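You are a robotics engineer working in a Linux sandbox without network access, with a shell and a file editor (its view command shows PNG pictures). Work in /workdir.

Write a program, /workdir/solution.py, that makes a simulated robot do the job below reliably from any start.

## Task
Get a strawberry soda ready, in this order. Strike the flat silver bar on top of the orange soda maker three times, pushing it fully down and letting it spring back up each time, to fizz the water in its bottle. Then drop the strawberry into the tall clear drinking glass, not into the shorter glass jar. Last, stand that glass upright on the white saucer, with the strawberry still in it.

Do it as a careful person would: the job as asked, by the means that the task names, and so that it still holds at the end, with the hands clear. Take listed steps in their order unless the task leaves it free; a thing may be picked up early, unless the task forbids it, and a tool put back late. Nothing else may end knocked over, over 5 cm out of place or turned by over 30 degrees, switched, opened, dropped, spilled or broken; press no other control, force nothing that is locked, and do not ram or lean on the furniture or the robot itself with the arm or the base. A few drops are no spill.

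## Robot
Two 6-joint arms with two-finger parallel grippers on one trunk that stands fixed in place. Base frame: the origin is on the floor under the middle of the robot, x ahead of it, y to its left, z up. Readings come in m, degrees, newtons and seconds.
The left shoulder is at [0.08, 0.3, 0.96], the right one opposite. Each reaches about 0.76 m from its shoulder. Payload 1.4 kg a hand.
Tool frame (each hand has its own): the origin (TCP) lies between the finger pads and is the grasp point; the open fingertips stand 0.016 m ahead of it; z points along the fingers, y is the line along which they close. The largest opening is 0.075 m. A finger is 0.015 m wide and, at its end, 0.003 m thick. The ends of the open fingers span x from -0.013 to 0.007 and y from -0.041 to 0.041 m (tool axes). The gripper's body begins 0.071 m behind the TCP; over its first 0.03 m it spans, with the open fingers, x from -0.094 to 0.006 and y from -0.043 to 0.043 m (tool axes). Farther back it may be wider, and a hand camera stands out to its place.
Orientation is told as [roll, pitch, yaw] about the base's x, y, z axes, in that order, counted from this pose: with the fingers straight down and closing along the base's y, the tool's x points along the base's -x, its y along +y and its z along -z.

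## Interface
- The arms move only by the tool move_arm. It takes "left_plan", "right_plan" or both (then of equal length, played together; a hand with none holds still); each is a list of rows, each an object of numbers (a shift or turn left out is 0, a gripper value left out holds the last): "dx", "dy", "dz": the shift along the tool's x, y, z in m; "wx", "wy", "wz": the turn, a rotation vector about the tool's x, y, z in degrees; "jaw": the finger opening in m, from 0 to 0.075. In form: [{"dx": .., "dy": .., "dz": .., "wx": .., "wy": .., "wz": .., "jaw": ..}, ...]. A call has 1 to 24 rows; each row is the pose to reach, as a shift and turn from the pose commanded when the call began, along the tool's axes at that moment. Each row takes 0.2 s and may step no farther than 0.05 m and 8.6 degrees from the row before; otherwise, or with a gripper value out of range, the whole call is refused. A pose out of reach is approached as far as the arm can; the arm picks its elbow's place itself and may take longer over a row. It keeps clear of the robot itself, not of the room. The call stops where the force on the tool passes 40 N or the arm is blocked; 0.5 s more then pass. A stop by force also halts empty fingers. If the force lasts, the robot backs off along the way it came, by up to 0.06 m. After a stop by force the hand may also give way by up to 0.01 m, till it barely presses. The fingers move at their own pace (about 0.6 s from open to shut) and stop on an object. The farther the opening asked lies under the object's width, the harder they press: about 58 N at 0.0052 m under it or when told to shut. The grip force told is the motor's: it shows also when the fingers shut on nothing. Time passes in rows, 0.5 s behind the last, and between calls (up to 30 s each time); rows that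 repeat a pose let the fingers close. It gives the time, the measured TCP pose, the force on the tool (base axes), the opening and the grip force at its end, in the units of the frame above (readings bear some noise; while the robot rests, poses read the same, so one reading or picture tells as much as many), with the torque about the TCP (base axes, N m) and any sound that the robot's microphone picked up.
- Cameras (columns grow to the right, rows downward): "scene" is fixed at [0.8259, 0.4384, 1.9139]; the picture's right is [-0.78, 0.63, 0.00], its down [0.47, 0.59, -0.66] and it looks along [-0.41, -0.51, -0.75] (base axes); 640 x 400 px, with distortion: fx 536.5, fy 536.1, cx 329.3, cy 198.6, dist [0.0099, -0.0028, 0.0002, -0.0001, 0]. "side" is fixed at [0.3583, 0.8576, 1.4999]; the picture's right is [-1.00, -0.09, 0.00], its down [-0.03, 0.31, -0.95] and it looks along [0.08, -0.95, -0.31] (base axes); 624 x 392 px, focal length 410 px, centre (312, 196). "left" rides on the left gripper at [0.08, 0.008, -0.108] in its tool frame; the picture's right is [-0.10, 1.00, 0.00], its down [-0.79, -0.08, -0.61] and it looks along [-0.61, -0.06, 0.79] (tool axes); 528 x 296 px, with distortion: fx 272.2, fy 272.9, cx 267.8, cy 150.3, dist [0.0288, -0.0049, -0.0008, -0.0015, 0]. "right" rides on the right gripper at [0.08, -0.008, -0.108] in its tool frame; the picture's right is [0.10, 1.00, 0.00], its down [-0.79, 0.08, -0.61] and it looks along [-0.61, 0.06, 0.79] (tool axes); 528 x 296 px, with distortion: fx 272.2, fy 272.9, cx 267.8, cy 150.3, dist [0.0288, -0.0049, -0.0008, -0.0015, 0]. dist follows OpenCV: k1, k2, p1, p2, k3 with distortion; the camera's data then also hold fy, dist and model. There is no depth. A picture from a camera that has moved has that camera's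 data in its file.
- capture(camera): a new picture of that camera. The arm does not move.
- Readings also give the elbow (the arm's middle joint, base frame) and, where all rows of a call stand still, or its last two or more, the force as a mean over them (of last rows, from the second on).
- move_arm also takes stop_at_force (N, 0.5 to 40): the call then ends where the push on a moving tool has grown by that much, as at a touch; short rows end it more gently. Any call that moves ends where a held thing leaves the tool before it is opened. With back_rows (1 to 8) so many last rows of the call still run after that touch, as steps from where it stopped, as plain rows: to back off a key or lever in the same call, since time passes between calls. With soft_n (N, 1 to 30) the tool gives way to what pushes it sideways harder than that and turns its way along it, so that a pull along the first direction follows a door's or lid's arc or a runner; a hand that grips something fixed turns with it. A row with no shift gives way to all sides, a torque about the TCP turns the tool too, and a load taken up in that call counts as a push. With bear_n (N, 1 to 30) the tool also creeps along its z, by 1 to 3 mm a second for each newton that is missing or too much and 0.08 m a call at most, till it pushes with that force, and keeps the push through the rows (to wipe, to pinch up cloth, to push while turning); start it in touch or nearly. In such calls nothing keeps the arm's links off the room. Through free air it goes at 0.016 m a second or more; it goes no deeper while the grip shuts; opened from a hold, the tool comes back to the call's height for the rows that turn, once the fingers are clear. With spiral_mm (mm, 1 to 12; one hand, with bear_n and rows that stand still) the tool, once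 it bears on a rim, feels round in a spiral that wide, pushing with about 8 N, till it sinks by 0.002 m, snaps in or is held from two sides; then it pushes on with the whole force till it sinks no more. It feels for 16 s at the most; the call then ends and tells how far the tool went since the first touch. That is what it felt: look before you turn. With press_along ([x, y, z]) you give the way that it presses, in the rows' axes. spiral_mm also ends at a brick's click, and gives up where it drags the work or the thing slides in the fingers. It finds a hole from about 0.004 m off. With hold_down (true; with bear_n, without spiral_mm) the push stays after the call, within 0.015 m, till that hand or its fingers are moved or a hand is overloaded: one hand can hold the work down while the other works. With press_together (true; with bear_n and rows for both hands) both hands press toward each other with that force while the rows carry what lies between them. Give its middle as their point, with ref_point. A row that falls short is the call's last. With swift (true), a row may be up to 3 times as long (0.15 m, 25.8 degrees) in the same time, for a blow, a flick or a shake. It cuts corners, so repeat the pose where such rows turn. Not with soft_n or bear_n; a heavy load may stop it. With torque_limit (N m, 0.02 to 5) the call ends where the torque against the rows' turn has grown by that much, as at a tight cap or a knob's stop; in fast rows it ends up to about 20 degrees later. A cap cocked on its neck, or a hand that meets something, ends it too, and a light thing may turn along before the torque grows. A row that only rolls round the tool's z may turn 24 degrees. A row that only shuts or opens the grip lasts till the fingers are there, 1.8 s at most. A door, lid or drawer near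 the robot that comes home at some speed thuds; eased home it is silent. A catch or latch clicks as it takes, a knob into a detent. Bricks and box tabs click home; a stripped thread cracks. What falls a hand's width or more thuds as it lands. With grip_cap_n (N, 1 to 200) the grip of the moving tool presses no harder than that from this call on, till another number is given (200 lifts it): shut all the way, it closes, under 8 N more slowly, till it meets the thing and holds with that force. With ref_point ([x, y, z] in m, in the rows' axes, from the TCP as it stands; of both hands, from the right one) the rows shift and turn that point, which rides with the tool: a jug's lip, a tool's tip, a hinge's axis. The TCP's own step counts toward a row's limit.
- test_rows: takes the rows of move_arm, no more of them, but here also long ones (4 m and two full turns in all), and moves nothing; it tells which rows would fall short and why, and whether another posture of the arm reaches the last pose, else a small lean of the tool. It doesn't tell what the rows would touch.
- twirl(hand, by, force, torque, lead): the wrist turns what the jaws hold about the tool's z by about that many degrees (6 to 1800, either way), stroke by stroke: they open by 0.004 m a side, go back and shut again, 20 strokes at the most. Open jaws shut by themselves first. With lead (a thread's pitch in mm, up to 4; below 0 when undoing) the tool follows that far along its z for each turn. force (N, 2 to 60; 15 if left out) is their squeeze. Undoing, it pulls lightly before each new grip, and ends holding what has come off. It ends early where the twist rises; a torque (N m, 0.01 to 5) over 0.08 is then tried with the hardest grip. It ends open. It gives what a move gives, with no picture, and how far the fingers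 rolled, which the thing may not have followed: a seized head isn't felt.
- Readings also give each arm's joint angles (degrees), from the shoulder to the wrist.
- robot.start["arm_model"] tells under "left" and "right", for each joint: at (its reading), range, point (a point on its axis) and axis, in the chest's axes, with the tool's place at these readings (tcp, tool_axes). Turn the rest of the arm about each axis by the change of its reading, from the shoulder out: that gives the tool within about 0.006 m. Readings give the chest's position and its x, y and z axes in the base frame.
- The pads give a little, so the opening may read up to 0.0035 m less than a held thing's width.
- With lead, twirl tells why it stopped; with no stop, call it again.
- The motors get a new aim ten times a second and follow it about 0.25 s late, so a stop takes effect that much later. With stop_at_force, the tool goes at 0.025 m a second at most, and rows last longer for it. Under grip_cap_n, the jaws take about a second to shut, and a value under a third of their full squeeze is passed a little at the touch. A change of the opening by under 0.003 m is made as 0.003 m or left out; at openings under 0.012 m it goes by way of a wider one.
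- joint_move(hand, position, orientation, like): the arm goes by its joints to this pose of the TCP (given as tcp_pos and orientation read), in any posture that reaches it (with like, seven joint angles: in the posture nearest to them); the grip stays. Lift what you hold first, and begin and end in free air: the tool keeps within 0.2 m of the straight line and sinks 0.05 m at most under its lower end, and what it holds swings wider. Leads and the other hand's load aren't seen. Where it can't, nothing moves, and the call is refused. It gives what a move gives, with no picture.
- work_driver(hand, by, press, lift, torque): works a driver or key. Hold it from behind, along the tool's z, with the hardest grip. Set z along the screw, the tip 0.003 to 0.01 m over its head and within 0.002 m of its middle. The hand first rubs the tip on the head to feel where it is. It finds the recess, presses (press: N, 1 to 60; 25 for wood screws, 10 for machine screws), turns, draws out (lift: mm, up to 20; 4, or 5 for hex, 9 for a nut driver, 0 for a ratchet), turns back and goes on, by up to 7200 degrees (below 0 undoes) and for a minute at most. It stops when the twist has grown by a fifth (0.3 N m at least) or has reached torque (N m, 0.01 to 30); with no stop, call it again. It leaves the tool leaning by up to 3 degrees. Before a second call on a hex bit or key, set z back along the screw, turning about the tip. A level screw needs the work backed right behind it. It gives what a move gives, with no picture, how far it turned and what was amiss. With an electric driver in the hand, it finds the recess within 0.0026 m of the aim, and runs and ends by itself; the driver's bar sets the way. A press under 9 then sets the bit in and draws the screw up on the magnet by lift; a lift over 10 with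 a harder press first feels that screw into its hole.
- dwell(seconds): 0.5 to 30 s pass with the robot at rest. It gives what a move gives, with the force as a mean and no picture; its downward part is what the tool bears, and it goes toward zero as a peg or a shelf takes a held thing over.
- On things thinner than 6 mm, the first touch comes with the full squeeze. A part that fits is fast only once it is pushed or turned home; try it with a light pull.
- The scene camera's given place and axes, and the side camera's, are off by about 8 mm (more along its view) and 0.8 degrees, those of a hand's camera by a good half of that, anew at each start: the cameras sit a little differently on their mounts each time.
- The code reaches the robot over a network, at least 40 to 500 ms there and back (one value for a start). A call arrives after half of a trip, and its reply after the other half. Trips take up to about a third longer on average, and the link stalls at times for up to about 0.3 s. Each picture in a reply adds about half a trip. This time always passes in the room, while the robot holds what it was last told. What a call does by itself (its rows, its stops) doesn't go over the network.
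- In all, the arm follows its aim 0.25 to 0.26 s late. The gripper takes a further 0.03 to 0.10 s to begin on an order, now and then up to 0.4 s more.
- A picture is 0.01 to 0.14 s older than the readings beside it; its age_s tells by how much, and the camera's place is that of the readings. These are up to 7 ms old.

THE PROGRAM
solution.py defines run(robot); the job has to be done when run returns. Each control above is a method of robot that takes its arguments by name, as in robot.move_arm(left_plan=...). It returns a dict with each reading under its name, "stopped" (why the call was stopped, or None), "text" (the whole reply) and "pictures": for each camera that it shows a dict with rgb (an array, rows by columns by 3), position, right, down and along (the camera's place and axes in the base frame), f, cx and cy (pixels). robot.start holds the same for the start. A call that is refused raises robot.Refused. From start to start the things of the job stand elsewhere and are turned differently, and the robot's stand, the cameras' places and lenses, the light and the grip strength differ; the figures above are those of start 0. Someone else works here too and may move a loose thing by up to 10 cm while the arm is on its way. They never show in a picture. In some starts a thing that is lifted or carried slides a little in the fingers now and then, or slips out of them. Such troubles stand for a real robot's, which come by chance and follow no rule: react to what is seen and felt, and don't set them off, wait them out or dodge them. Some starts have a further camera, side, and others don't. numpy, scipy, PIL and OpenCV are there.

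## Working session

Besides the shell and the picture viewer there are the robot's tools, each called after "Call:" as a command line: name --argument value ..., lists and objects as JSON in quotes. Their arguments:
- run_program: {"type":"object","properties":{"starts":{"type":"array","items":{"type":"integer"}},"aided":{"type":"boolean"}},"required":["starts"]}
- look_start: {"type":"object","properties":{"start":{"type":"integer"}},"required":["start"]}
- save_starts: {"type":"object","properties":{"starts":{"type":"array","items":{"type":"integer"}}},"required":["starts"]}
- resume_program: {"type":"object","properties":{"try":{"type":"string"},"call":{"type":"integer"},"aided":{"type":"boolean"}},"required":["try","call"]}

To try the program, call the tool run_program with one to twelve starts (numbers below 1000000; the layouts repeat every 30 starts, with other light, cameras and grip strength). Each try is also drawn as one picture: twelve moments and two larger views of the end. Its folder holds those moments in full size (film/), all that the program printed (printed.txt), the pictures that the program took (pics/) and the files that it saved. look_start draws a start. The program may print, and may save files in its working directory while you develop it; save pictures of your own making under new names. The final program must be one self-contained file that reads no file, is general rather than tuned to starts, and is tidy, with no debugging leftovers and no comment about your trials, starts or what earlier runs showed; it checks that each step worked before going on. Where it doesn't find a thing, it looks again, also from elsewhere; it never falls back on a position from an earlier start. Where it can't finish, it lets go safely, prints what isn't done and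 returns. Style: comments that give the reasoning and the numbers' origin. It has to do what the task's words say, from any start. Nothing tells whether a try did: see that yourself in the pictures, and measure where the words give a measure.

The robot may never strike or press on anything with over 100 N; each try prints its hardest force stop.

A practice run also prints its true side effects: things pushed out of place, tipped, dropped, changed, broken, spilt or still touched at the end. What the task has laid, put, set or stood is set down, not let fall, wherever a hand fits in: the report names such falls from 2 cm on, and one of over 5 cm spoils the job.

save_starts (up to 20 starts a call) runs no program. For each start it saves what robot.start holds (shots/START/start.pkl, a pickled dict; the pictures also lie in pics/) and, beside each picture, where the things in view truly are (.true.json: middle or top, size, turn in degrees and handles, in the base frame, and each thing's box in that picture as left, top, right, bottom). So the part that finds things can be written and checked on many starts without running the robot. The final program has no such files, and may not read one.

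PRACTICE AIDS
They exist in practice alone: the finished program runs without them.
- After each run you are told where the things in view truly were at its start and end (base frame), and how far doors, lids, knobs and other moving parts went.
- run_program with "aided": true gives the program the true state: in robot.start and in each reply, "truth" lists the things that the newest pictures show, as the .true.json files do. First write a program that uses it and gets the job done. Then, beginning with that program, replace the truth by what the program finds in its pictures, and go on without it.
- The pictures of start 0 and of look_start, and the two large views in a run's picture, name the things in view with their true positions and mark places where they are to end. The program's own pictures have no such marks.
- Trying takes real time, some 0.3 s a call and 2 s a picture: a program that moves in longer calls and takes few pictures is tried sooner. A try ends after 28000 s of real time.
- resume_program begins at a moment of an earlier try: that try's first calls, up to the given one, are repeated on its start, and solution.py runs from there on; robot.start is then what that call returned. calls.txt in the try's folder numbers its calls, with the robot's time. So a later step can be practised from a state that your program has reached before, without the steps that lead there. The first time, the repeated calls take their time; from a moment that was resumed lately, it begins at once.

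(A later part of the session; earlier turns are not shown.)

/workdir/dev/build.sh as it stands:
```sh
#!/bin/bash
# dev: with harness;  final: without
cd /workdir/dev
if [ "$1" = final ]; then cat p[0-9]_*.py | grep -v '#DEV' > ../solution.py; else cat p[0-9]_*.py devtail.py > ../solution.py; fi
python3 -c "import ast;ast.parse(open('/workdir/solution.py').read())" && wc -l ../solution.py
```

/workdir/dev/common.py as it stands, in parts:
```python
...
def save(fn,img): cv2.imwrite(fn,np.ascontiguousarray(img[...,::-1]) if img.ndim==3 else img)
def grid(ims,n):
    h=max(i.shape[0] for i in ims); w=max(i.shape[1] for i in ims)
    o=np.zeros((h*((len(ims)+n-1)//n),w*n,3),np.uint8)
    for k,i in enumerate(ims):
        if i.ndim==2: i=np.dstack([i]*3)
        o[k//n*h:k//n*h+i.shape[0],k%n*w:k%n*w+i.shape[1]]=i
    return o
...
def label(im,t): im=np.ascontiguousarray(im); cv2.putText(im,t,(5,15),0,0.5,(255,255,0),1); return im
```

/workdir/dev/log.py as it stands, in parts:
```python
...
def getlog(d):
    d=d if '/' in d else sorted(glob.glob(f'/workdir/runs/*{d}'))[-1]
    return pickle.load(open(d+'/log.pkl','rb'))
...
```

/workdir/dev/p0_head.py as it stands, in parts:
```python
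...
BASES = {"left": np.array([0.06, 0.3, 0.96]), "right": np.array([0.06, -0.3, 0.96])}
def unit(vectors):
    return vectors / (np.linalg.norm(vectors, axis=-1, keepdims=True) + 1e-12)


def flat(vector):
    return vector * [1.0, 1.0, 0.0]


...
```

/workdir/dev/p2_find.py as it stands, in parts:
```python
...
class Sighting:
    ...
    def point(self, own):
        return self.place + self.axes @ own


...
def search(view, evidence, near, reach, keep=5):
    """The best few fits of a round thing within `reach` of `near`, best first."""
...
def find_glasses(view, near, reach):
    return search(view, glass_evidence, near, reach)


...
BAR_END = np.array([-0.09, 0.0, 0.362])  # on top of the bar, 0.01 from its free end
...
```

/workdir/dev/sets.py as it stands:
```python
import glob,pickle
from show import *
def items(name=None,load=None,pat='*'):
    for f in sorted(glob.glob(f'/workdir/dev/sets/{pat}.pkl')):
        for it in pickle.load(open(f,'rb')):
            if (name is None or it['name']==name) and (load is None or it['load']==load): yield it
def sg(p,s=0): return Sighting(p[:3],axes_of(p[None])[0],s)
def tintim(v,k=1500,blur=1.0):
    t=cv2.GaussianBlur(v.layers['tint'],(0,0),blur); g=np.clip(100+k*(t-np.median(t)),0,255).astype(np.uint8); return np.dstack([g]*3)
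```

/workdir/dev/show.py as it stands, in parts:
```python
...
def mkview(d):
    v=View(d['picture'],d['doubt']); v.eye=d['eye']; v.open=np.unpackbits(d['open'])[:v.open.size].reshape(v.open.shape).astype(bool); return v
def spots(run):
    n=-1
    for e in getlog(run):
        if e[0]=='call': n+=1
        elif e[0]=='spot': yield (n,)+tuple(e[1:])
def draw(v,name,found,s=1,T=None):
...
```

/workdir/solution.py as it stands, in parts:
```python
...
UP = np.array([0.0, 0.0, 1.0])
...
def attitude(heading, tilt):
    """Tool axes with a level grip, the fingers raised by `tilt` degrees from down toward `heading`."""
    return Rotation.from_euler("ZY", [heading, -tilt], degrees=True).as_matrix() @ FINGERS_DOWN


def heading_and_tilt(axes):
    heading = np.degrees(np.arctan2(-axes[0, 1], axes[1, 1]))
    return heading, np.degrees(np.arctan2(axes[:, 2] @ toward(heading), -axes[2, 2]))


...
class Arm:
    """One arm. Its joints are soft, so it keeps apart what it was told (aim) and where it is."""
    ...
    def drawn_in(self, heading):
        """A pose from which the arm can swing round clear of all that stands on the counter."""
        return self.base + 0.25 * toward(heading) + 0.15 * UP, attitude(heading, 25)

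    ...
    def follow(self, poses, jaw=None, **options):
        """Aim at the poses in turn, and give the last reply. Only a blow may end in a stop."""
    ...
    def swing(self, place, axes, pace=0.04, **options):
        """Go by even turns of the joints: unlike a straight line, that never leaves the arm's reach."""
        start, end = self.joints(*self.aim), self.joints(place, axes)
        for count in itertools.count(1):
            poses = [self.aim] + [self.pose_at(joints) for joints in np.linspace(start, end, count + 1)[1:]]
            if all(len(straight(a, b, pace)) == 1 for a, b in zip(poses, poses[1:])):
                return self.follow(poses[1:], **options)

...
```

```bash
cd /workdir/dev && export OMP_NUM_THREADS=1 && cat > t20.py <<'E'
import sys,re
from sets import *
for run in sorted(glob.glob('/workdir/runs/01[0-9]_start*')):
  n=-1; prev=None; est=None; done=False; stops=[]
  for e in getlog(run):
    if e[0]=='call':
        n+=1; r=e[3]
        if e[2].get('swift'):
            s='left' if 'left_plan' in e[2] else 'right'
            if not stops: hov=np.array(prev[s+'_tcp_pos']); side=s
            stops.append((np.array(r[s+'_tcp_pos']),r[s+'_orientation'][1],np.array(r[s+'_force']),r['stopped']))
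        if 'left_tcp_pos' in r: prev=r
    elif e[0]=='spot' and e[1]=='soda maker' and e[3] and not stops:
        est=Sighting(**e[3][0]); T=e[4]; eye=e[2]['eye']
  if stops:
    h=np.array(T['soda maker lever']['handles'][0]); bar=est.point(BAR_END); out=unit(flat(h-BASES[side]))
    f=lambda p:(np.array([(p-h)@out,(p-h)[2]])*1e3).round().astype(int)
    print(run[-11:],side[0],'lean',np.degrees(est.axes[:,2]@out).round(1),'est',f(bar),'hover',f(hov),'stop',f(stops[0][0]),f(stops[-1][0]),stops[0][1],'Fout',np.round([s[2]@out for s in stops]).astype(int),sum(bool(s[3]) for s in stops))
E
python3 t20.py; ls ../runs/012_start26/film
```

```text
/010_start4 l lean -0.8 est [6 0] hover [15 44] stop [10 -2] [ 3 -3] -70.3 Fout [6 1 1] 0
/010_start5 r lean 2.3 est [ 12 -15] hover [23 31] stop [21  0] [ 17 -21] -80.0 Fout [-4 -2 11  0] 1
/010_start6 l lean 1.9 est [ 11 -27] hover [19 18] stop [ 14 -13] [ 17 -13] -76.6 Fout [ 0 -9  0] 2
/010_start7 l lean 0.2 est [12  5] hover [22 50] stop [8 4] [8 3] -65.5 Fout [-1  2  3] 0
011_start10 l lean -1.3 est [-3  7] hover [ 7 42] stop [ 4 -4] [-1 -5] -81.1 Fout [2 1 3 4 5 2] 0
011_start11 l lean 0.2 est [8 3] hover [21 36] stop [ 1 -4] [-2 -5] -66.1 Fout [ 4  1  4 -3  4  1] 0
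011_start12 l lean -0.2 est [4 4] hover [17 39] stop [8 4] [4 1] -65.2 Fout [ 3  5 -2  4  5  4] 0
011_start14 r lean 2.2 est [  4 -12] hover [14 25] stop [ 10 -19] [  8 -20] -80.5 Fout [3 3 5 5 4 5] 0
011_start18 l lean 1.7 est [  7 -21] hover [19 16] stop [ 15 -24] [  3 -11] -75.5 Fout [3 5 5 3 0] 1
/011_start9 l lean -1.9 est [-1 11] hover [12 48] stop [6 1] [-3  0] -77.0 Fout [ 3  3 -1  2  2  1] 0
012_start19 l lean -0.4 est [19  9] hover [20 40] stop [4 1] [2 0] -66.5 Fout [2 5 0 7 3 5] 0
012_start20 r lean -2.8 est [-5 15] hover [ 6 48] stop [5 5] [-3  4] -80.8 Fout [3 1 4 4 0 4] 0
012_start21 l lean -1.5 est [ 8 16] hover [17 46] stop [3 8] [-6  4] -66.9 Fout [3 5 3 5 2 0] 0
012_start22 l lean -2.9 est [12 23] hover [13 53] stop [ 2 15] [-8 12] -66.1 Fout [3 6 3 5 2 5] 0
012_start23 l lean -0.6 est [7 7] hover [18 41] stop [-2  0] [-1  0] -65.9 Fout [ 4  4 -1  6  3  5] 0
012_start25 l lean 3.3 est [ 15 -24] hover [28 10] stop [17 -5] [  2 -13] -66.2 Fout [ 0 -1 -1] 3
012_start26 l lean 4.2 est [ 25 -28] hover [38  1] stop [ 26 -10] [ 18 -32] -66.8 Fout [  1 -15   2 -15 -10] 2
012_start27 r lean -2.8 est [-1 18] hover [12 52] stop [5 6] [-4  5] -76.9 Fout [-1  3 -3  4  1  4] 0
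00_0s.png
01_17s.png
02_29s.png
03_73s.png
04_91s.png
05_109s.png
06_130s.png
07_155s.png
08_184s.png
09_218s.png
10_253s.png
11_284s.png
```

```bash
cd /workdir/dev && cat > x1.py <<'E'

def run(robot):
    L, R = Arm(robot, 'left'), Arm(robot, 'right')
    R.swing(*R.drawn_in(0))
    R.swing(np.array([0.55, -0.22, 1.21]), attitude(65, 45))
    def shot(tag):
        r = robot.capture(camera='right'); T = {t['name']: t for t in r.get('truth', [])}
        cv2.imwrite(f'x_{tag}.png', r['pictures']['right']['rgb'][::-1, ::-1, ::-1])
        print(tag, L.place, heading_and_tilt(L.axes), T.get('soda maker lever', {}).get('now'))
    shot(0)
    cv2.imwrite('x_own.png', robot.capture(camera='left')['pictures']['left']['rgb'][::-1, ::-1, ::-1])
    h = heading_and_tilt(L.axes)[0]
    for k in range(1, 5):
        r = L.follow([(L.aim[0] - 0.024 * UP, attitude(h, 110 - 2.5 * k))], swift=True); print(r['stopped'], r['left_force'], 'click' in r['text']); shot(k)
E
cat p[0-3]_*.py x1.py | grep -v '#DEV' > ../solution.py; sed -n 50,54p ../runs/012_start26/calls.txt | cut -c1-150
```

```text
50 99.3 s move_arm
51 100.8 s move_arm
52 102.5 s move_arm
53 103.4 s move_arm
54 104.5 s move_arm
```

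Call:
resume_program --try "012_start26" --call 51 --aided true

```text
start 26: the program ran to its end; ended at 111 s after 12 calls; force stops 0; side effects: fizzer lever is still touched; picture: runs/013_start26/film.png
truly, at the start (base frame, m): soda maker lever middle [0.716, 0.02, 1.245], turned to -0.0 degrees (shut 0.0, open 8.0); strawberry middle [0.441, 0.008, 0.905], turned 3.0 degrees; water glass middle [0.436, -0.24, 0.945], turned -96.0 degrees; saucer middle [0.498, 0.148, 0.902], turned 105.0 degrees; scrub brush middle [0.46, 0.44, 0.925], turned 90.0 degrees; spoon drawer middle [0.551, -0.335, 0.748], slid to 0.0 (shut 0.0, open 0.359); utensil drawer middle [0.55, 0.25, 0.748], slid to 0.0 (shut 0.0, open 0.359); yogurt jar middle [0.53, 0.58, 0.933], turned -90.0 degrees; ice bin middle [0.66, -0.344, 0.965], turned -90.0 degrees; ice maker water jug middle [0.659, -0.456, 0.995], turned -90.0 degrees; yogurt maker button middle [0.638, 0.53, 0.934], slid to -0.0 (shut 0.0, open 0.004); filtered water jug middle [0.715, 0.3, 0.964], turned -90.0 degrees; gravity water filter middle [0.73, 0.3, 0.989], turned -90.0 degrees; wrap drawer middle [0.545, 0.25, 0.518], slid to 0.0 (shut 0.0, open 0.359)
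truly, at the end (base frame, m): soda maker lever middle [0.715, 0.02, 1.243], turned to 1.3 degrees (shut 0.0, open 8.0); strawberry middle [0.441, 0.008, 0.905], turned 3.0 degrees; water glass middle [0.436, -0.24, 0.945], turned -96.0 degrees; saucer middle [0.498, 0.148, 0.902], turned 105.0 degrees; soda maker seal middle [0.68, 0.02, 1.136], slid to 0.0012 (shut 0.0, open 0.008); soda maker middle [0.73, 0.02, 1.055], turned -90.0 degrees; soda maker bottle middle [0.68, 0.02, 1.012], turned -90.0 degrees; ice maker button middle [0.626, -0.46, 1.15], slid to -0.0 (shut 0.0, open 0.004); water filter tap middle [0.68, 0.267, 1.068], turned to -0.0 degrees (shut 0.0, open 90.0); water filter crock middle [0.73, 0.3, 1.143], turned -90.0 degrees; ice bin middle [0.66, -0.344, 0.965], turned -90.0 degrees; ice maker water jug middle [0.659, -0.456, 0.995], turned -90.0 degrees; gravity water filter middle [0.73, 0.3, 0.989], turned -90.0 degrees; ice maker middle [0.73, -0.4, 1.035], turned -90.0 degrees; filtered water jug middle [0.715, 0.3, 0.964], turned -90.0 degrees
truly, parts that move: soda maker lever turns from 0 (shut) to 8 (open) degrees: -0 at the start, -0 to 7.3 on the way, 1.3 at the end; spoon drawer slides from 0 (shut) to 359 (open) mm: 0 at the start, 0 to 0 on the way, 0 at the end; utensil drawer slides from 0 (shut) to 359 (open) mm: 0 at the start, 0 to 0 on the way, 0 at the end; yogurt maker button slides from 0 (shut) to 4 (open) mm: -0 at the start, -0 to -0 on the way, -0 at the end; wrap drawer slides from 0 (shut) to 359 (open) mm: 0 at the start, 0 to 0 on the way, 0 at the end; ice maker button slides from 0 (shut) to 4 (open) mm: -0 at the start, -0 to -0 on the way, -0 at the end; soda maker seal slides from 0 (shut) to 8 (open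) mm: -0 at the start, -0 to 6.8 on the way, 1.2 at the end; water filter tap turns from 0 (shut) to 90 (open) degrees: -0 at the start, -0 to -0 on the way, -0 at the end
0 [0.6781 0.0113 1.2529] (np.float64(-25.499999999999993), np.float64(109.69999999999999)) -0.0
None [5.6, -2.8, 4.1] False
1 [0.6785 0.013  1.2451] (np.float64(-25.199999999999985), np.float64(110.90000000000002)) 2.0
None [5.4, -3.0, 5.4] True
2 [0.6781 0.0137 1.2347] (np.float64(-25.067723498869302), np.float64(110.69918849404513)) 5.4
None [7.2, -3.5, 5.4] False
3 [0.674  0.0137 1.2278] (np.float64(-25.160525292078884), np.float64(110.89881978361115)) 7.3
stopped in row 1 (left hand): the arm was blocked (hand on something outside); the commanded pose is now the measured one [0.7, 0.3, 2.0] False
4 [0.6684 0.0172 1.2425] (np.float64(-25.080816644058626), np.float64(115.29984050123018)) 1.3
```

```bash
cd /workdir/dev && python3 -c "
import cv2,numpy as np
from common import grid
ims=[cv2.resize(cv2.imread(f'../runs/013_start26/x_{k}.png'),None,fx=1.5,fy=1.5,interpolation=cv2.INTER_CUBIC) for k in ('0','3','4','own')]
cv2.imwrite('o.png',grid(ims,2))" && echo ok
```

```text
ok
```

View /workdir/dev/o.png

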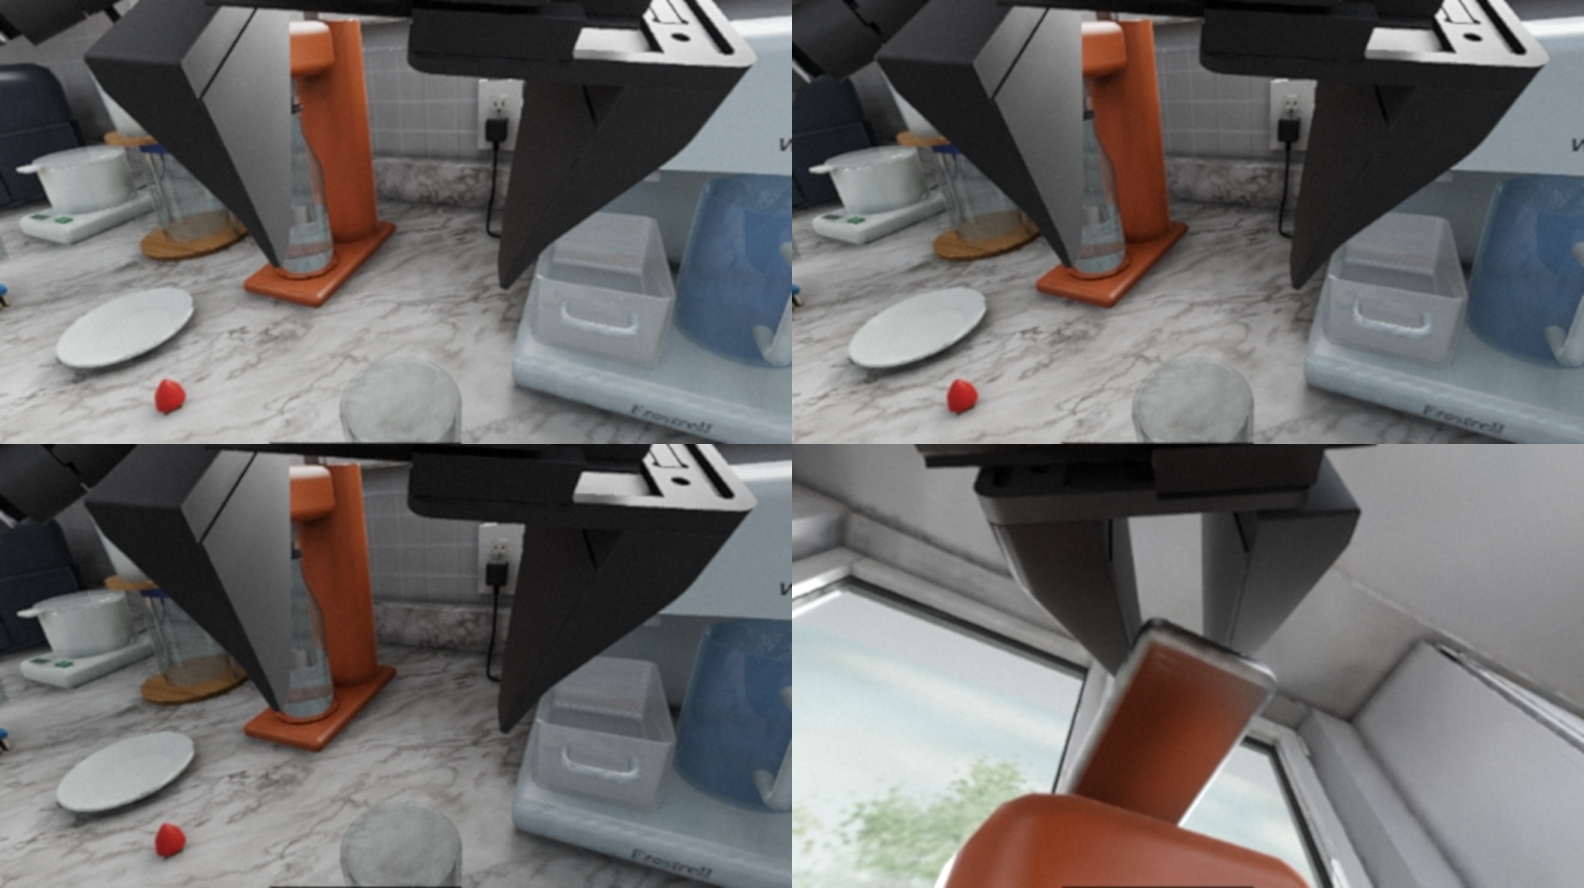

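```bash
cd /workdir/dev && export OMP_NUM_THREADS=1 OPENBLAS_NUM_THREADS=1 && cat > t21.py <<'E'
from sets import *
ims=[]
for run,ns in (('012_start15',(36,66)),('012_start24',(36,38)),('012_start19',(89,91,115))):
  for n,name,d,found,T in spots(run):
    if name=='glass' and n in ns:
        v=mkview(d); c=np.array(T['water glass']['centre'])-[0,0,.055]
        g=find_glasses(v,c,0.14); j=search(v,jar_evidence,g[0].place,0.04,keep=2)
        print(run,n,[(((s.place-c)*1e3).round(),round(s.score,2),round(s.share,2)) for s in g[:1]+j[:1]])
        ims.append(label(draw(v,'glass',g),f'{run} {n}'))
save('o.png',grid(ims,3))
E
python3 t21.py
```

```text
012_start15 36 [(array([  4.,   5., -30.]), np.float64(0.4), np.float64(0.81)), (array([  7.,   5., -23.]), np.float64(0.46), np.float64(0.89))]
012_start15 66 [(array([  3.,   3., -16.]), np.float64(0.4), np.float64(0.73)), (array([  7.,   5., -22.]), np.float64(0.48), np.float64(0.89))]
012_start24 38 [(array([-0., -0., -0.]), np.float64(-0.0), np.float64(0.0)), (array([-0., -0., -0.]), np.float64(-0.0), np.float64(0.0))]
012_start19 89 [(array([ 27.,  17., -13.]), np.float64(0.43), np.float64(0.7)), (array([ 26.,  17., -15.]), np.float64(0.4), np.float64(0.79))]
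012_start19 91 [(array([23., 21., 15.]), np.float64(0.27), np.float64(0.88)), (array([25., 22.,  6.]), np.float64(0.37), np.float64(0.9))]
012_start19 115 [(array([18., 13.,  5.]), np.float64(0.34), np.float64(0.56)), (array([23., 17., -5.]), np.float64(0.37), np.float64(0.7))]
```

```bash
cd /workdir/dev && ls && ./build.sh && wc -l p*.py devtail.py && cat p0_head.py p1_vis.py
```

```text
build.sh
common.py
devtail.py
e1.py
e2.py
e3.py
e4.py
e5.py
ed.py
ev.pkl
ev.py
evs.py
explib.py
f1.py
f2.py
log.py
m0.png
m1.png
m2.png
m3.png
m4.png
mkset.py
mods.py
o.png
o1.png
o2.png
old
p0_head.py
p1_vis.py
p2_find.py
p3_arm.py
p4_job.py
sets
sets.py
show.py
showlog.py
summ.py
t1.py
t10.py
t11.py
t12.py
t13.py
t14.py
t15.py
t16.py
t17.py
t18.py
t19.py
t2.py
t20.py
t21.py
t3.py
t4.py
t5.py
t6.py
t7.py
t8.py
t9.py
v0.py
v1.py
v2.py
v3.py
x1.py
z.png
1212 ../solution.py
   48 p0_head.py
  101 p1_vis.py
  264 p2_find.py
  235 p3_arm.py
  518 p4_job.py
   46 devtail.py
 1212 total
"""Fizz the water, drop the strawberry into the glass, stand the glass on the saucer.

The fixed cameras only tell roughly where to look. The arms are soft and their readings are off
by up to a centimetre, so every touch is aimed from the camera on the hand that makes it.
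Lengths are in m, in the base frame unless said otherwise.
"""
import contextlib
import itertools
from dataclasses import dataclass

import cv2
import numpy as np
from scipy.spatial.transform import Rotation

UP = np.array([0.0, 0.0, 1.0])

# Sizes of the kitchen and its things, as measured.
COUNTER = 0.89
GLASS_HEIGHT, GLASS_RADIUS, GLASS_FLOOR = 0.11, 0.036, 0.008
JAR_HEIGHT = 0.085
SAUCER_HEIGHT, SAUCER_RADIUS, SAUCER_FLOOR = 0.023, 0.07, 0.005
BERRY_RADIUS = 0.0135

# Where each arm's upright first axis meets the height of its shoulder.
BASES = {"left": np.array([0.06, 0.3, 0.96]), "right": np.array([0.06, -0.3, 0.96])}


def unit(vectors):
    return vectors / (np.linalg.norm(vectors, axis=-1, keepdims=True) + 1e-12)


def flat(vector):
    return vector * [1.0, 1.0, 0.0]


def apart(a, b):
    """Distance as seen from above."""
    return np.linalg.norm(flat(a - b), axis=-1)


def spread_over(start, end, count):
    """A column of evenly spread values that keeps half a step off both ends."""
    return start + (end - start) * ((np.arange(count) + 0.5) / count)[:, None]


def in_working_area(places):
    """Ahead of the robot's stand, and no farther than a slanted hand reaches at the counter."""
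    return (places[..., 0] > 0.25) & (np.minimum(*(apart(places, base) for base in BASES.values())) < 0.69)


# ---------------------------------------------------------------------------------------------
# Pictures
# ---------------------------------------------------------------------------------------------

class View:
    """One picture with its camera. Fitting needs only the steps across edges in a few layers."""

    def __init__(self, picture, doubt=0.015):
        self.doubt = doubt  # rad by which the camera's given axes may be off
        self.level = COUNTER  # the height at which things are sought
        self.eye = np.array(picture["position"], float)
        self.axes = np.array([picture["right"], picture["down"], picture["along"]], float)
        self.focal = np.array([picture["f"], picture.get("fy", picture["f"])], float)
        self.centre = np.array([picture["cx"], picture["cy"]], float)
        self.rgb = picture['rgb']; self.picture = picture  #DEV
        self.dist = np.array(picture.get("dist", np.zeros(5)), float)
        # Logarithms make steps independent of the lighting; the 8 tames the grain in shadows.
        red, green, blue = np.moveaxis(np.log(picture["rgb"].astype(np.float32) + 8), 2, 0)
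        # The kitchen is mostly grey, so the median of a colour is the camera's cast.
        warm, yellow = (layer - np.median(layer) for layer in (red - green, green - blue))
        # (warm, yellow) is (1.2, 0.1) on the berry, (0.7, 0.5) on the soda maker and (0.4, 0.6)
        # on wood. In "tint" the marble's brown veins cancel, while glass and china add 0.02 a wall;
        # it is left out on and beside strong colours, which would drown that.
        loud = cv2.dilate((cv2.blur(warm, (3, 3)) > 0.3).astype(np.uint8), np.ones((5, 5), np.uint8)) > 0
        self.layers = {"light": (red + green + blue) / 3,
                       "tint": np.where(loud, np.nan, green - 0.65 * red - 0.35 * blue),
                       "plain": np.clip((0.3 - np.abs(warm + yellow)) / 0.15, 0, 1),
                       "red": warm - 1.5 * np.maximum(yellow, 0),
                       "orange": np.clip(np.minimum(warm - 0.7 * yellow, yellow - 0.1) / 0.2, 0, 1)}
        self.open = np.ones(red.shape, bool)  # False where the fingers hide the room
        self.blurred = {}

    def project(self, points):
        seen = (points - self.eye) @ self.axes.T
        depth = np.maximum(seen[..., 2], 0.005)
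        x, y = np.clip(seen[..., 0] / depth, -2, 2), np.clip(seen[..., 1] / depth, -2, 2)
        k1, k2, p1, p2, k3 = self.dist
        r2 = x * x + y * y
        radial = 1 + r2 * (k1 + r2 * (k2 + r2 * k3))
        return np.stack([x * radial + 2 * p1 * x * y + p2 * (r2 + 2 * x * x),
                         y * radial + 2 * p2 * x * y + p1 * (r2 + 2 * y * y)], -1) * self.focal + self.centre

    def rays(self, pixels):
        ideal = (np.asarray(pixels, float) - self.centre) / self.focal
        ideal = cv2.undistortPoints(ideal.reshape(-1, 1, 2), np.eye(3), self.dist)[:, 0]
        return unit(np.c_[ideal, np.ones(len(ideal))] @ self.axes)

    def pixels_per_metre(self, points):
        return self.focal[0] / np.maximum((points - self.eye) @ self.axes[2], 0.03)

    def hide(self, points):
        """Leave out what a convex body with these corners covers, and 3 px around it."""
        covered = np.zeros(self.open.shape, np.uint8)
        cv2.fillConvexPoly(covered, cv2.convexHull(np.round(self.project(points)).astype(np.int32)), 1)
        self.open &= cv2.dilate(covered, np.ones((7, 7), np.uint8)) == 0
        self.blurred = {}

    def sample(self, layer, blur, pixels):
        """Blurred values at rows of pixels; NaN where hidden or outside the picture."""
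        if (layer, blur) not in self.blurred:
            known = self.open & np.isfinite(self.layers[layer])
            image = (cv2.GaussianBlur(np.where(known, self.layers[layer], 0), (0, 0), blur)
                     / (cv2.GaussianBlur(known.astype(np.float32), (0, 0), blur) + 1e-6))
            self.blurred[layer, blur] = np.where(known, image, np.nan).astype(np.float32)
        return cv2.remap(self.blurred[layer, blur], pixels.astype(np.float32), None,
                         cv2.INTER_LINEAR, borderValue=np.nan)

    def edge(self, points, inward):
        """Pixels and inward normals of curves (a row each), given the way inward in the room."""
        pixels = self.project(points)
        normals = unit(np.gradient(pixels, axis=1))[..., ::-1] * [1, -1]
        normals *= np.sign((normals * (self.project(points + 1e-3 * inward) - pixels)).sum(-1, keepdims=True))
        return pixels, normals

    def step(self, layer, edge, width):
        """Inside minus outside, taken `width` px to either side of an edge."""
        pixels, normals = edge
        return (self.sample(layer, 0.6 * width, pixels + width * normals)
                - self.sample(layer, 0.6 * width, pixels - width * normals))

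    def groove(self, layer, edge, width):
        """By how much a line is darker than the darker of its two sides, `width` px off."""
        pixels, normals = edge
        inside, line, outside = (self.sample(layer, 0.3 * width, pixels + side * width * normals) for side in (1, 0, -1))
        return np.minimum(inside, outside) - line


def refine(score, starts, spread, widths, count=200):
    """Climb score(tries, width) from each start by the cross-entropy method, from blurred to sharp."""
    noise = np.random.default_rng(0)
    means = np.array(starts, float)[:, None]
    covers = np.diag(np.square(spread))[None]
    for width in np.repeat(widths, 4):
        tries = means + noise.standard_normal((count, len(spread))) @ np.linalg.cholesky(covers).swapaxes(1, 2)
        scores = score(tries.reshape(-1, len(spread)), width).reshape(-1, count, 1)
        steps = np.take_along_axis(tries, np.argsort(-scores, 1)[:, :count // 8], 1) - means
        covers = 0.3 * covers + 0.7 * steps.swapaxes(1, 2) @ steps / steps.shape[1]
        means = means + steps.mean(1, keepdims=True)
    return means[:, 0]
```

```bash
cd /workdir/dev && cat p2_find.py
```

```text
# ---------------------------------------------------------------------------------------------
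# Finding things. A pose is (x, y, z of the foot, lean toward x, lean toward y[, turn]).
# ---------------------------------------------------------------------------------------------

@dataclass
class Sighting:
    place: np.ndarray   # the point under the thing's middle, on what it stands on
    axes: np.ndarray    # columns: the thing's own x, y and up
    score: float        # how well the picture bears it out: 0 not at all, about 0.8 at best
    share: float = 1.0  # the part of its outline that is in view

    def point(self, own):
        return self.place + self.axes @ own


def axes_of(poses):
    up = unit(np.c_[poses[:, 3:5], np.ones(len(poses))])
    turn = poses[:, 5] if poses.shape[1] > 5 else np.zeros(len(poses))
    side = unit(np.cross(up, np.c_[np.cos(turn), np.sin(turn), np.zeros(len(poses))]))
    return np.stack([np.cross(side, up), side, up], -1)


def height_error(view, poses):
    """A camera that is turned wrong sees the counter lean, but still at its own true height."""
    return ((view.eye - poses[:, :3]) * axes_of(poses)[:, :, 2]).sum(1) - (view.eye[2] - view.level)


def oddness(view, poses):
    """Squared standard scores of poses, for things that stand upright on the counter."""
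    return (height_error(view, poses) / 0.012) ** 2 + (poses[:, 3:5] ** 2).sum(1) / view.doubt ** 2


def scatter(view, near, reach, count):
    """Likely poses of something upright, strewn over a disc of the counter."""
    noise = np.random.default_rng(0)
    angle, distance = noise.uniform(0, 2 * np.pi, count), reach * np.sqrt(noise.uniform(0, 1, count))
    poses = np.c_[near[0] + distance * np.cos(angle), near[1] + distance * np.sin(angle), np.zeros(count),
                  noise.normal(0, 0.6 * view.doubt, (count, 2))]
    poses[:, 2] = height_error(view, poses) + noise.normal(0, 0.006, count)
    return poses


class Lathe:
    """Points of a round thing, by radius, angle from the side facing the camera, and height."""

    def __init__(self, view, poses):
        self.foot, self.up = poses[:, None, :3], axes_of(poses)[:, None, :, 2]
        to_eye = view.eye - self.foot
        self.eye_height = (to_eye * self.up).sum(-1, keepdims=True)
        to_eye = to_eye - self.eye_height * self.up
        self.eye_distance = np.linalg.norm(to_eye, axis=-1, keepdims=True)
        self.near = unit(to_eye)
        self.side = np.cross(self.up, self.near)

    def at(self, radius, angle, height):
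        return self.foot + radius * (np.cos(angle) * self.near + np.sin(angle) * self.side) + height * self.up


def like(step, expected):
    """About 1 for a step of the expected size; 0 for none, and for one far too big to be it."""
    ratio = step / expected
    return ratio / (1 + (ratio / 2) ** 4)


def glass_evidence(view, poses, width, height=GLASS_HEIGHT):
    """What shows is the glass's hollow: 0.033 in radius at the rim, 0.027 at its floor."""
    def radius(level):
        return 0.027 + 0.006 * (level - GLASS_FLOOR) / (height - GLASS_FLOOR)

    glass = Lathe(view, poses)
    graze = np.arccos(np.clip(radius(glass.eye_height) / glass.eye_distance, -0.99, 0.99))
    levels = spread_over(GLASS_FLOOR, height, 12)
    steps = []
    for hand in (1, -1):
        edge = view.edge(glass.at(radius(levels), hand * graze, levels), -hand * glass.side)
        steps.append(like(view.step("tint", edge, width), 0.03))
        steps.append(np.tanh(view.groove("light", edge, GW * width) / GS))
    near = spread_over(-0.85, 0.85, 12) * graze
    far = np.pi + spread_over(-0.85, 0.85, 12) * (np.pi - graze)
    # Across the floor's edge and either half of the rim, one more wall lies toward the other end.
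    for angles, level, other in ((near, GLASS_FLOOR, height), (near, height, GLASS_FLOOR),
                                 (far, height, GLASS_FLOOR)):
        arc = glass.at(radius(level), angles, level)
        edge = view.edge(arc, glass.at(radius(other), angles, other) - arc)
        steps.append(like(view.step("tint", edge, width), 0.02))
    # Jugs and bottles look much alike, but they stand on wood or coloured plastic.
    ground = view.sample("plain", 2, view.project(glass.at(0.04, spread_over(-2, 2, 10), 0)))
    return np.hstack(steps) * np.minimum(np.nan_to_num(ground, nan=1).mean(1, keepdims=True) + 0.2, 1)


def jar_evidence(view, poses, width):
    return glass_evidence(view, poses, width, JAR_HEIGHT)


def saucer_evidence(view, poses, width):
    """The rim is a little greener than the counter, and brighter (all that is left in glare)."""
    saucer = Lathe(view, poses)
    rim = saucer.at(SAUCER_RADIUS, spread_over(-np.pi, np.pi, 48), SAUCER_HEIGHT)
    edge = view.edge(rim, saucer.at(0, 0, SAUCER_HEIGHT) - rim)
    return (like(view.step("tint", edge, width), 0.02) + np.tanh(view.step("light", edge, width) / 0.15)) / 2


GW, GS, N1 = 2, 0.1, 24


def best_apart(poses, scores, count):
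    """The best poses of those that lie 0.015 or more from a better one."""
    chosen = []
    while len(chosen) < count and np.isfinite(scores).any():
        chosen.append(poses[np.argmax(scores)])
        scores = np.where(np.linalg.norm(poses[:, :3] - chosen[-1][:3], axis=1) < 0.015, -np.inf, scores)
    return chosen


def search(view, evidence, near, reach, keep=5):
    """The best few fits of a round thing within `reach` of `near`, best first."""
    def fit(poses, width):
        return np.nan_to_num(evidence(view, poses, width)).mean(1) - 0.008 * oddness(view, poses)

    def score(poses, width):
        # Things mostly stay put, so a fit well over 0.015 from `near` has to be better by 0.12.
        return fit(poses, width) + 0.12 / (1 + (apart(poses[:, :3], near) / 0.015) ** 2)

    # From 8 mm, which draws in a rough guess, to 2 mm; but never finer than colours are sharp.
    widths = np.maximum(np.array([0.008, 0.005, 0.003, 0.002]) * view.pixels_per_metre(near), [3, 2.5, 2, 1.5])
    poses = np.vstack([scatter(view, near, 0.02, 2000), scatter(view, near, reach, int(min(4e5 * reach ** 2, 40000)))])
    poses = poses[in_working_area(poses[:, :3])][:30000]  # cv2.remap takes under 32768 rows
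    if len(poses) == 0:
        return []
    spread = np.array([0.008] * 3 + [0.6 * view.doubt] * 2)
    poses = refine(score, best_apart(poses, score(poses, widths[0]), N1), spread, widths[:2], 64)
    poses = refine(score, best_apart(poses, score(poses, widths[1]), keep), spread / 2, widths[1:], 128)
    poses = poses[np.argsort(-score(poses, widths[2]))]
    shares = np.isfinite(evidence(view, poses, widths[3])).mean(1)
    found = map(Sighting, poses[:, :3], axes_of(poses), fit(poses, widths[2]), shares)
    return [sighting for sighting in found if apart(sighting.place, near) < reach + 0.02 and in_working_area(sighting.place)]


def find_saucers(view, near, reach):
    return search(view, saucer_evidence, near, reach)


def find_glasses(view, near, reach):
    return search(view, glass_evidence, near, reach)


def is_jar(view, glass):
    """The jar is the same glass but shorter."""
    return any(jar.score > glass.score for jar in search(view, jar_evidence, glass.place, 0.04, keep=2))


# The berry's side, as (radius, height over its centre) when it stands on its leaves.
BERRY_PROFILE = np.array([(0.007, -0.0145), (0.0135, -0.0075), (0.011, 0.0045), (0.0025, 0.0155)])


def berry_extent(cosines):
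    """How far the berry reaches from its centre in directions at these cosines to its axis."""
    cosines = np.clip(cosines, -1, 1)[..., None]
    return (BERRY_PROFILE[:, 0] * np.sqrt(1 - cosines ** 2) + BERRY_PROFILE[:, 1] * cosines).max(-1)


def fit_berry(view, outline):
    """Place the berry so that it touches all planes that touch the outline, however it lies."""
    rays = view.rays(outline)
    middle = unit(rays.mean(0))
    across = unit(np.cross(middle, view.axes[0]))
    angles = spread_over(0, 2 * np.pi, 24)
    ways = np.cos(angles) * across + np.sin(angles) * np.cross(middle, across)
    slopes = (rays @ ways.T) / (rays @ middle)[:, None]
    # Where the outline runs along a finger or the picture's edge, it isn't the berry's own.
    free = cv2.erode(view.open.astype(np.uint8), np.ones((5, 5), np.uint8), borderValue=0)
    columns, rows = outline[slopes.argmax(0)].T
    own = free[rows, columns] > 0
    if own.sum() < 10:
        return None
    normals = unit(ways - slopes.max(0)[:, None] * middle)[own]
    distance = BERRY_RADIUS / np.mean(slopes.max(0))
    # The outline is good to about a pixel as a whole. The counter's height is the second gauge of
    # distance, good to 8 mm and to what the camera's doubtful tilt makes of the way there.
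    edge_doubt = (distance / view.focal[0] + 0.0002) * np.sqrt(len(normals)) / 2
    counter_doubt = 0.008 + view.doubt * distance * np.linalg.norm(flat(middle))
    lies = np.vstack([UP, unit(np.random.default_rng(0).standard_normal((150, 3)))])
    depths = berry_extent(-lies[:, 2])
    system = np.vstack([normals / edge_doubt, UP / counter_doubt])
    wanted = np.vstack([-berry_extent(normals @ lies.T) / edge_doubt,
                        (COUNTER + depths - view.eye[2]) / counter_doubt])
    centres = np.linalg.lstsq(system, wanted, rcond=None)[0]
    misfits = ((system @ centres - wanted) ** 2).sum(0)
    misfits[1:] += 0.15  # it stands unless the outline says otherwise
    best = np.argmin(misfits)
    return Sighting(view.eye + centres[:, best] - depths[best] * UP, np.eye(3),
                    0.8 * np.exp(-misfits[best] / 20), own.mean())


def find_berries(view, near, reach):
    red = cv2.GaussianBlur(view.layers["red"], (0, 0), 0.7)
    found = []
    outlines, _ = cv2.findContours(((red > 0.25) & view.open).astype(np.uint8),
                                   cv2.RETR_EXTERNAL, cv2.CHAIN_APPROX_NONE)
    for outline in outlines:
        left, top, width, height = cv2.boundingRect(outline)
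        if cv2.contourArea(outline) >= 12 and red[top:top + height, left:left + width].max() > 0.55:
            found.append(fit_berry(view, outline[:, 0]))
    return sorted((berry for berry in found if berry and apart(berry.place, near) < reach),
                  key=lambda berry: -berry.score)


def block(low, high, rounding=0.0):
    """Points that span a box with rounded edges."""
    low, high = np.array(low), np.array(high)
    corner = (high - low) / 2 - rounding + rounding * unit(np.array(list(itertools.product((0, 1), repeat=3)))[1:])
    return np.vstack([(low + high) / 2 + corner * signs for signs in itertools.product((-1, 1), repeat=3)])


def pillar(x, *rings):
    """Points that span an upright round part, from its rings' (radius, height)."""
    angles = spread_over(0, 2 * np.pi, 20)
    return np.vstack([np.c_[x + radius * np.cos(angles), radius * np.sin(angles), np.full(20, height)]
                      for radius, height in rings])


# The soda maker (x runs from its middle to its back), fitted to its outline in pictures. Each part
# has 1 if it is orange, and hides those before it: plate, column, bottle, head, bar.
MAKER_PARTS = [(block((-0.12, -0.065, 0.0), (0.12, 0.065, 0.02), 0.008), 1),
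               (pillar(0.066, (0.048, 0.02), (0.048, 0.329)), 1),
               (pillar(-0.05, (0.04, 0.025), (0.04, 0.135), (0.019, 0.27)), 0),
               (block((-0.087, -0.037, 0.27), (0.05, 0.037, 0.329), 0.015), 1),
               (block((-0.1, -0.018, 0.352), (0.065, 0.018, 0.362)), 0)]
BAR_END = np.array([-0.09, 0.0, 0.362])  # on top of the bar, 0.01 from its free end


def find_makers(view, near, reach):
    """Draw the soda maker over the picture, and move it till it covers the orange."""
    orange = cv2.dilate(view.layers["orange"], np.ones((3, 3), np.uint8))  # its edges shine white
    gain = ((np.round(2 * orange) - 1) * view.open).astype(np.float32)
    size = np.count_nonzero(gain > 0)
    if size < 300:
        return []

    def tally(poses):
        """For each pose: the pixels in view that it covers, and of these the orange less the rest."""
        axes = axes_of(poses).transpose(0, 2, 1)
        corners = [np.round(16 * view.project(poses[:, None, :3] + points @ axes)).astype(np.int32)
                   for points, _ in MAKER_PARTS]
        for k in range(len(poses)):
            drawn = np.zeros(gain.shape, np.uint8)
            for pixels, (_, colour) in zip(corners, MAKER_PARTS):
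                cv2.fillConvexPoly(drawn, cv2.convexHull(pixels[k]), colour, cv2.LINE_8, 4)
            drawn &= view.open
            area = cv2.countNonZero(drawn)
            yield area, cv2.mean(gain, drawn)[0] * area

    def score(poses, _=None):
        # Its bottle faces the robot, give or take 0.3 rad.
        covered = np.array([value for _, value in tally(poses)]) / size
        return covered - 0.003 * (oddness(view, poses) + (poses[:, 5] / 0.3) ** 2)

    poses = np.pad(scatter(view, near, reach, 1500), ((0, 0), (0, 1)))
    spread = [0.02, 0.02, 0.012, 0.5 * view.doubt, 0.5 * view.doubt, 0.15]
    pose = refine(score, [poses[np.argmax(score(poses))]], spread, [None] * 4)
    area, value = next(tally(pose))
    return [Sighting(pose[0, :3], axes_of(pose)[0], 0.8 * value / max(area, 1000))]
```

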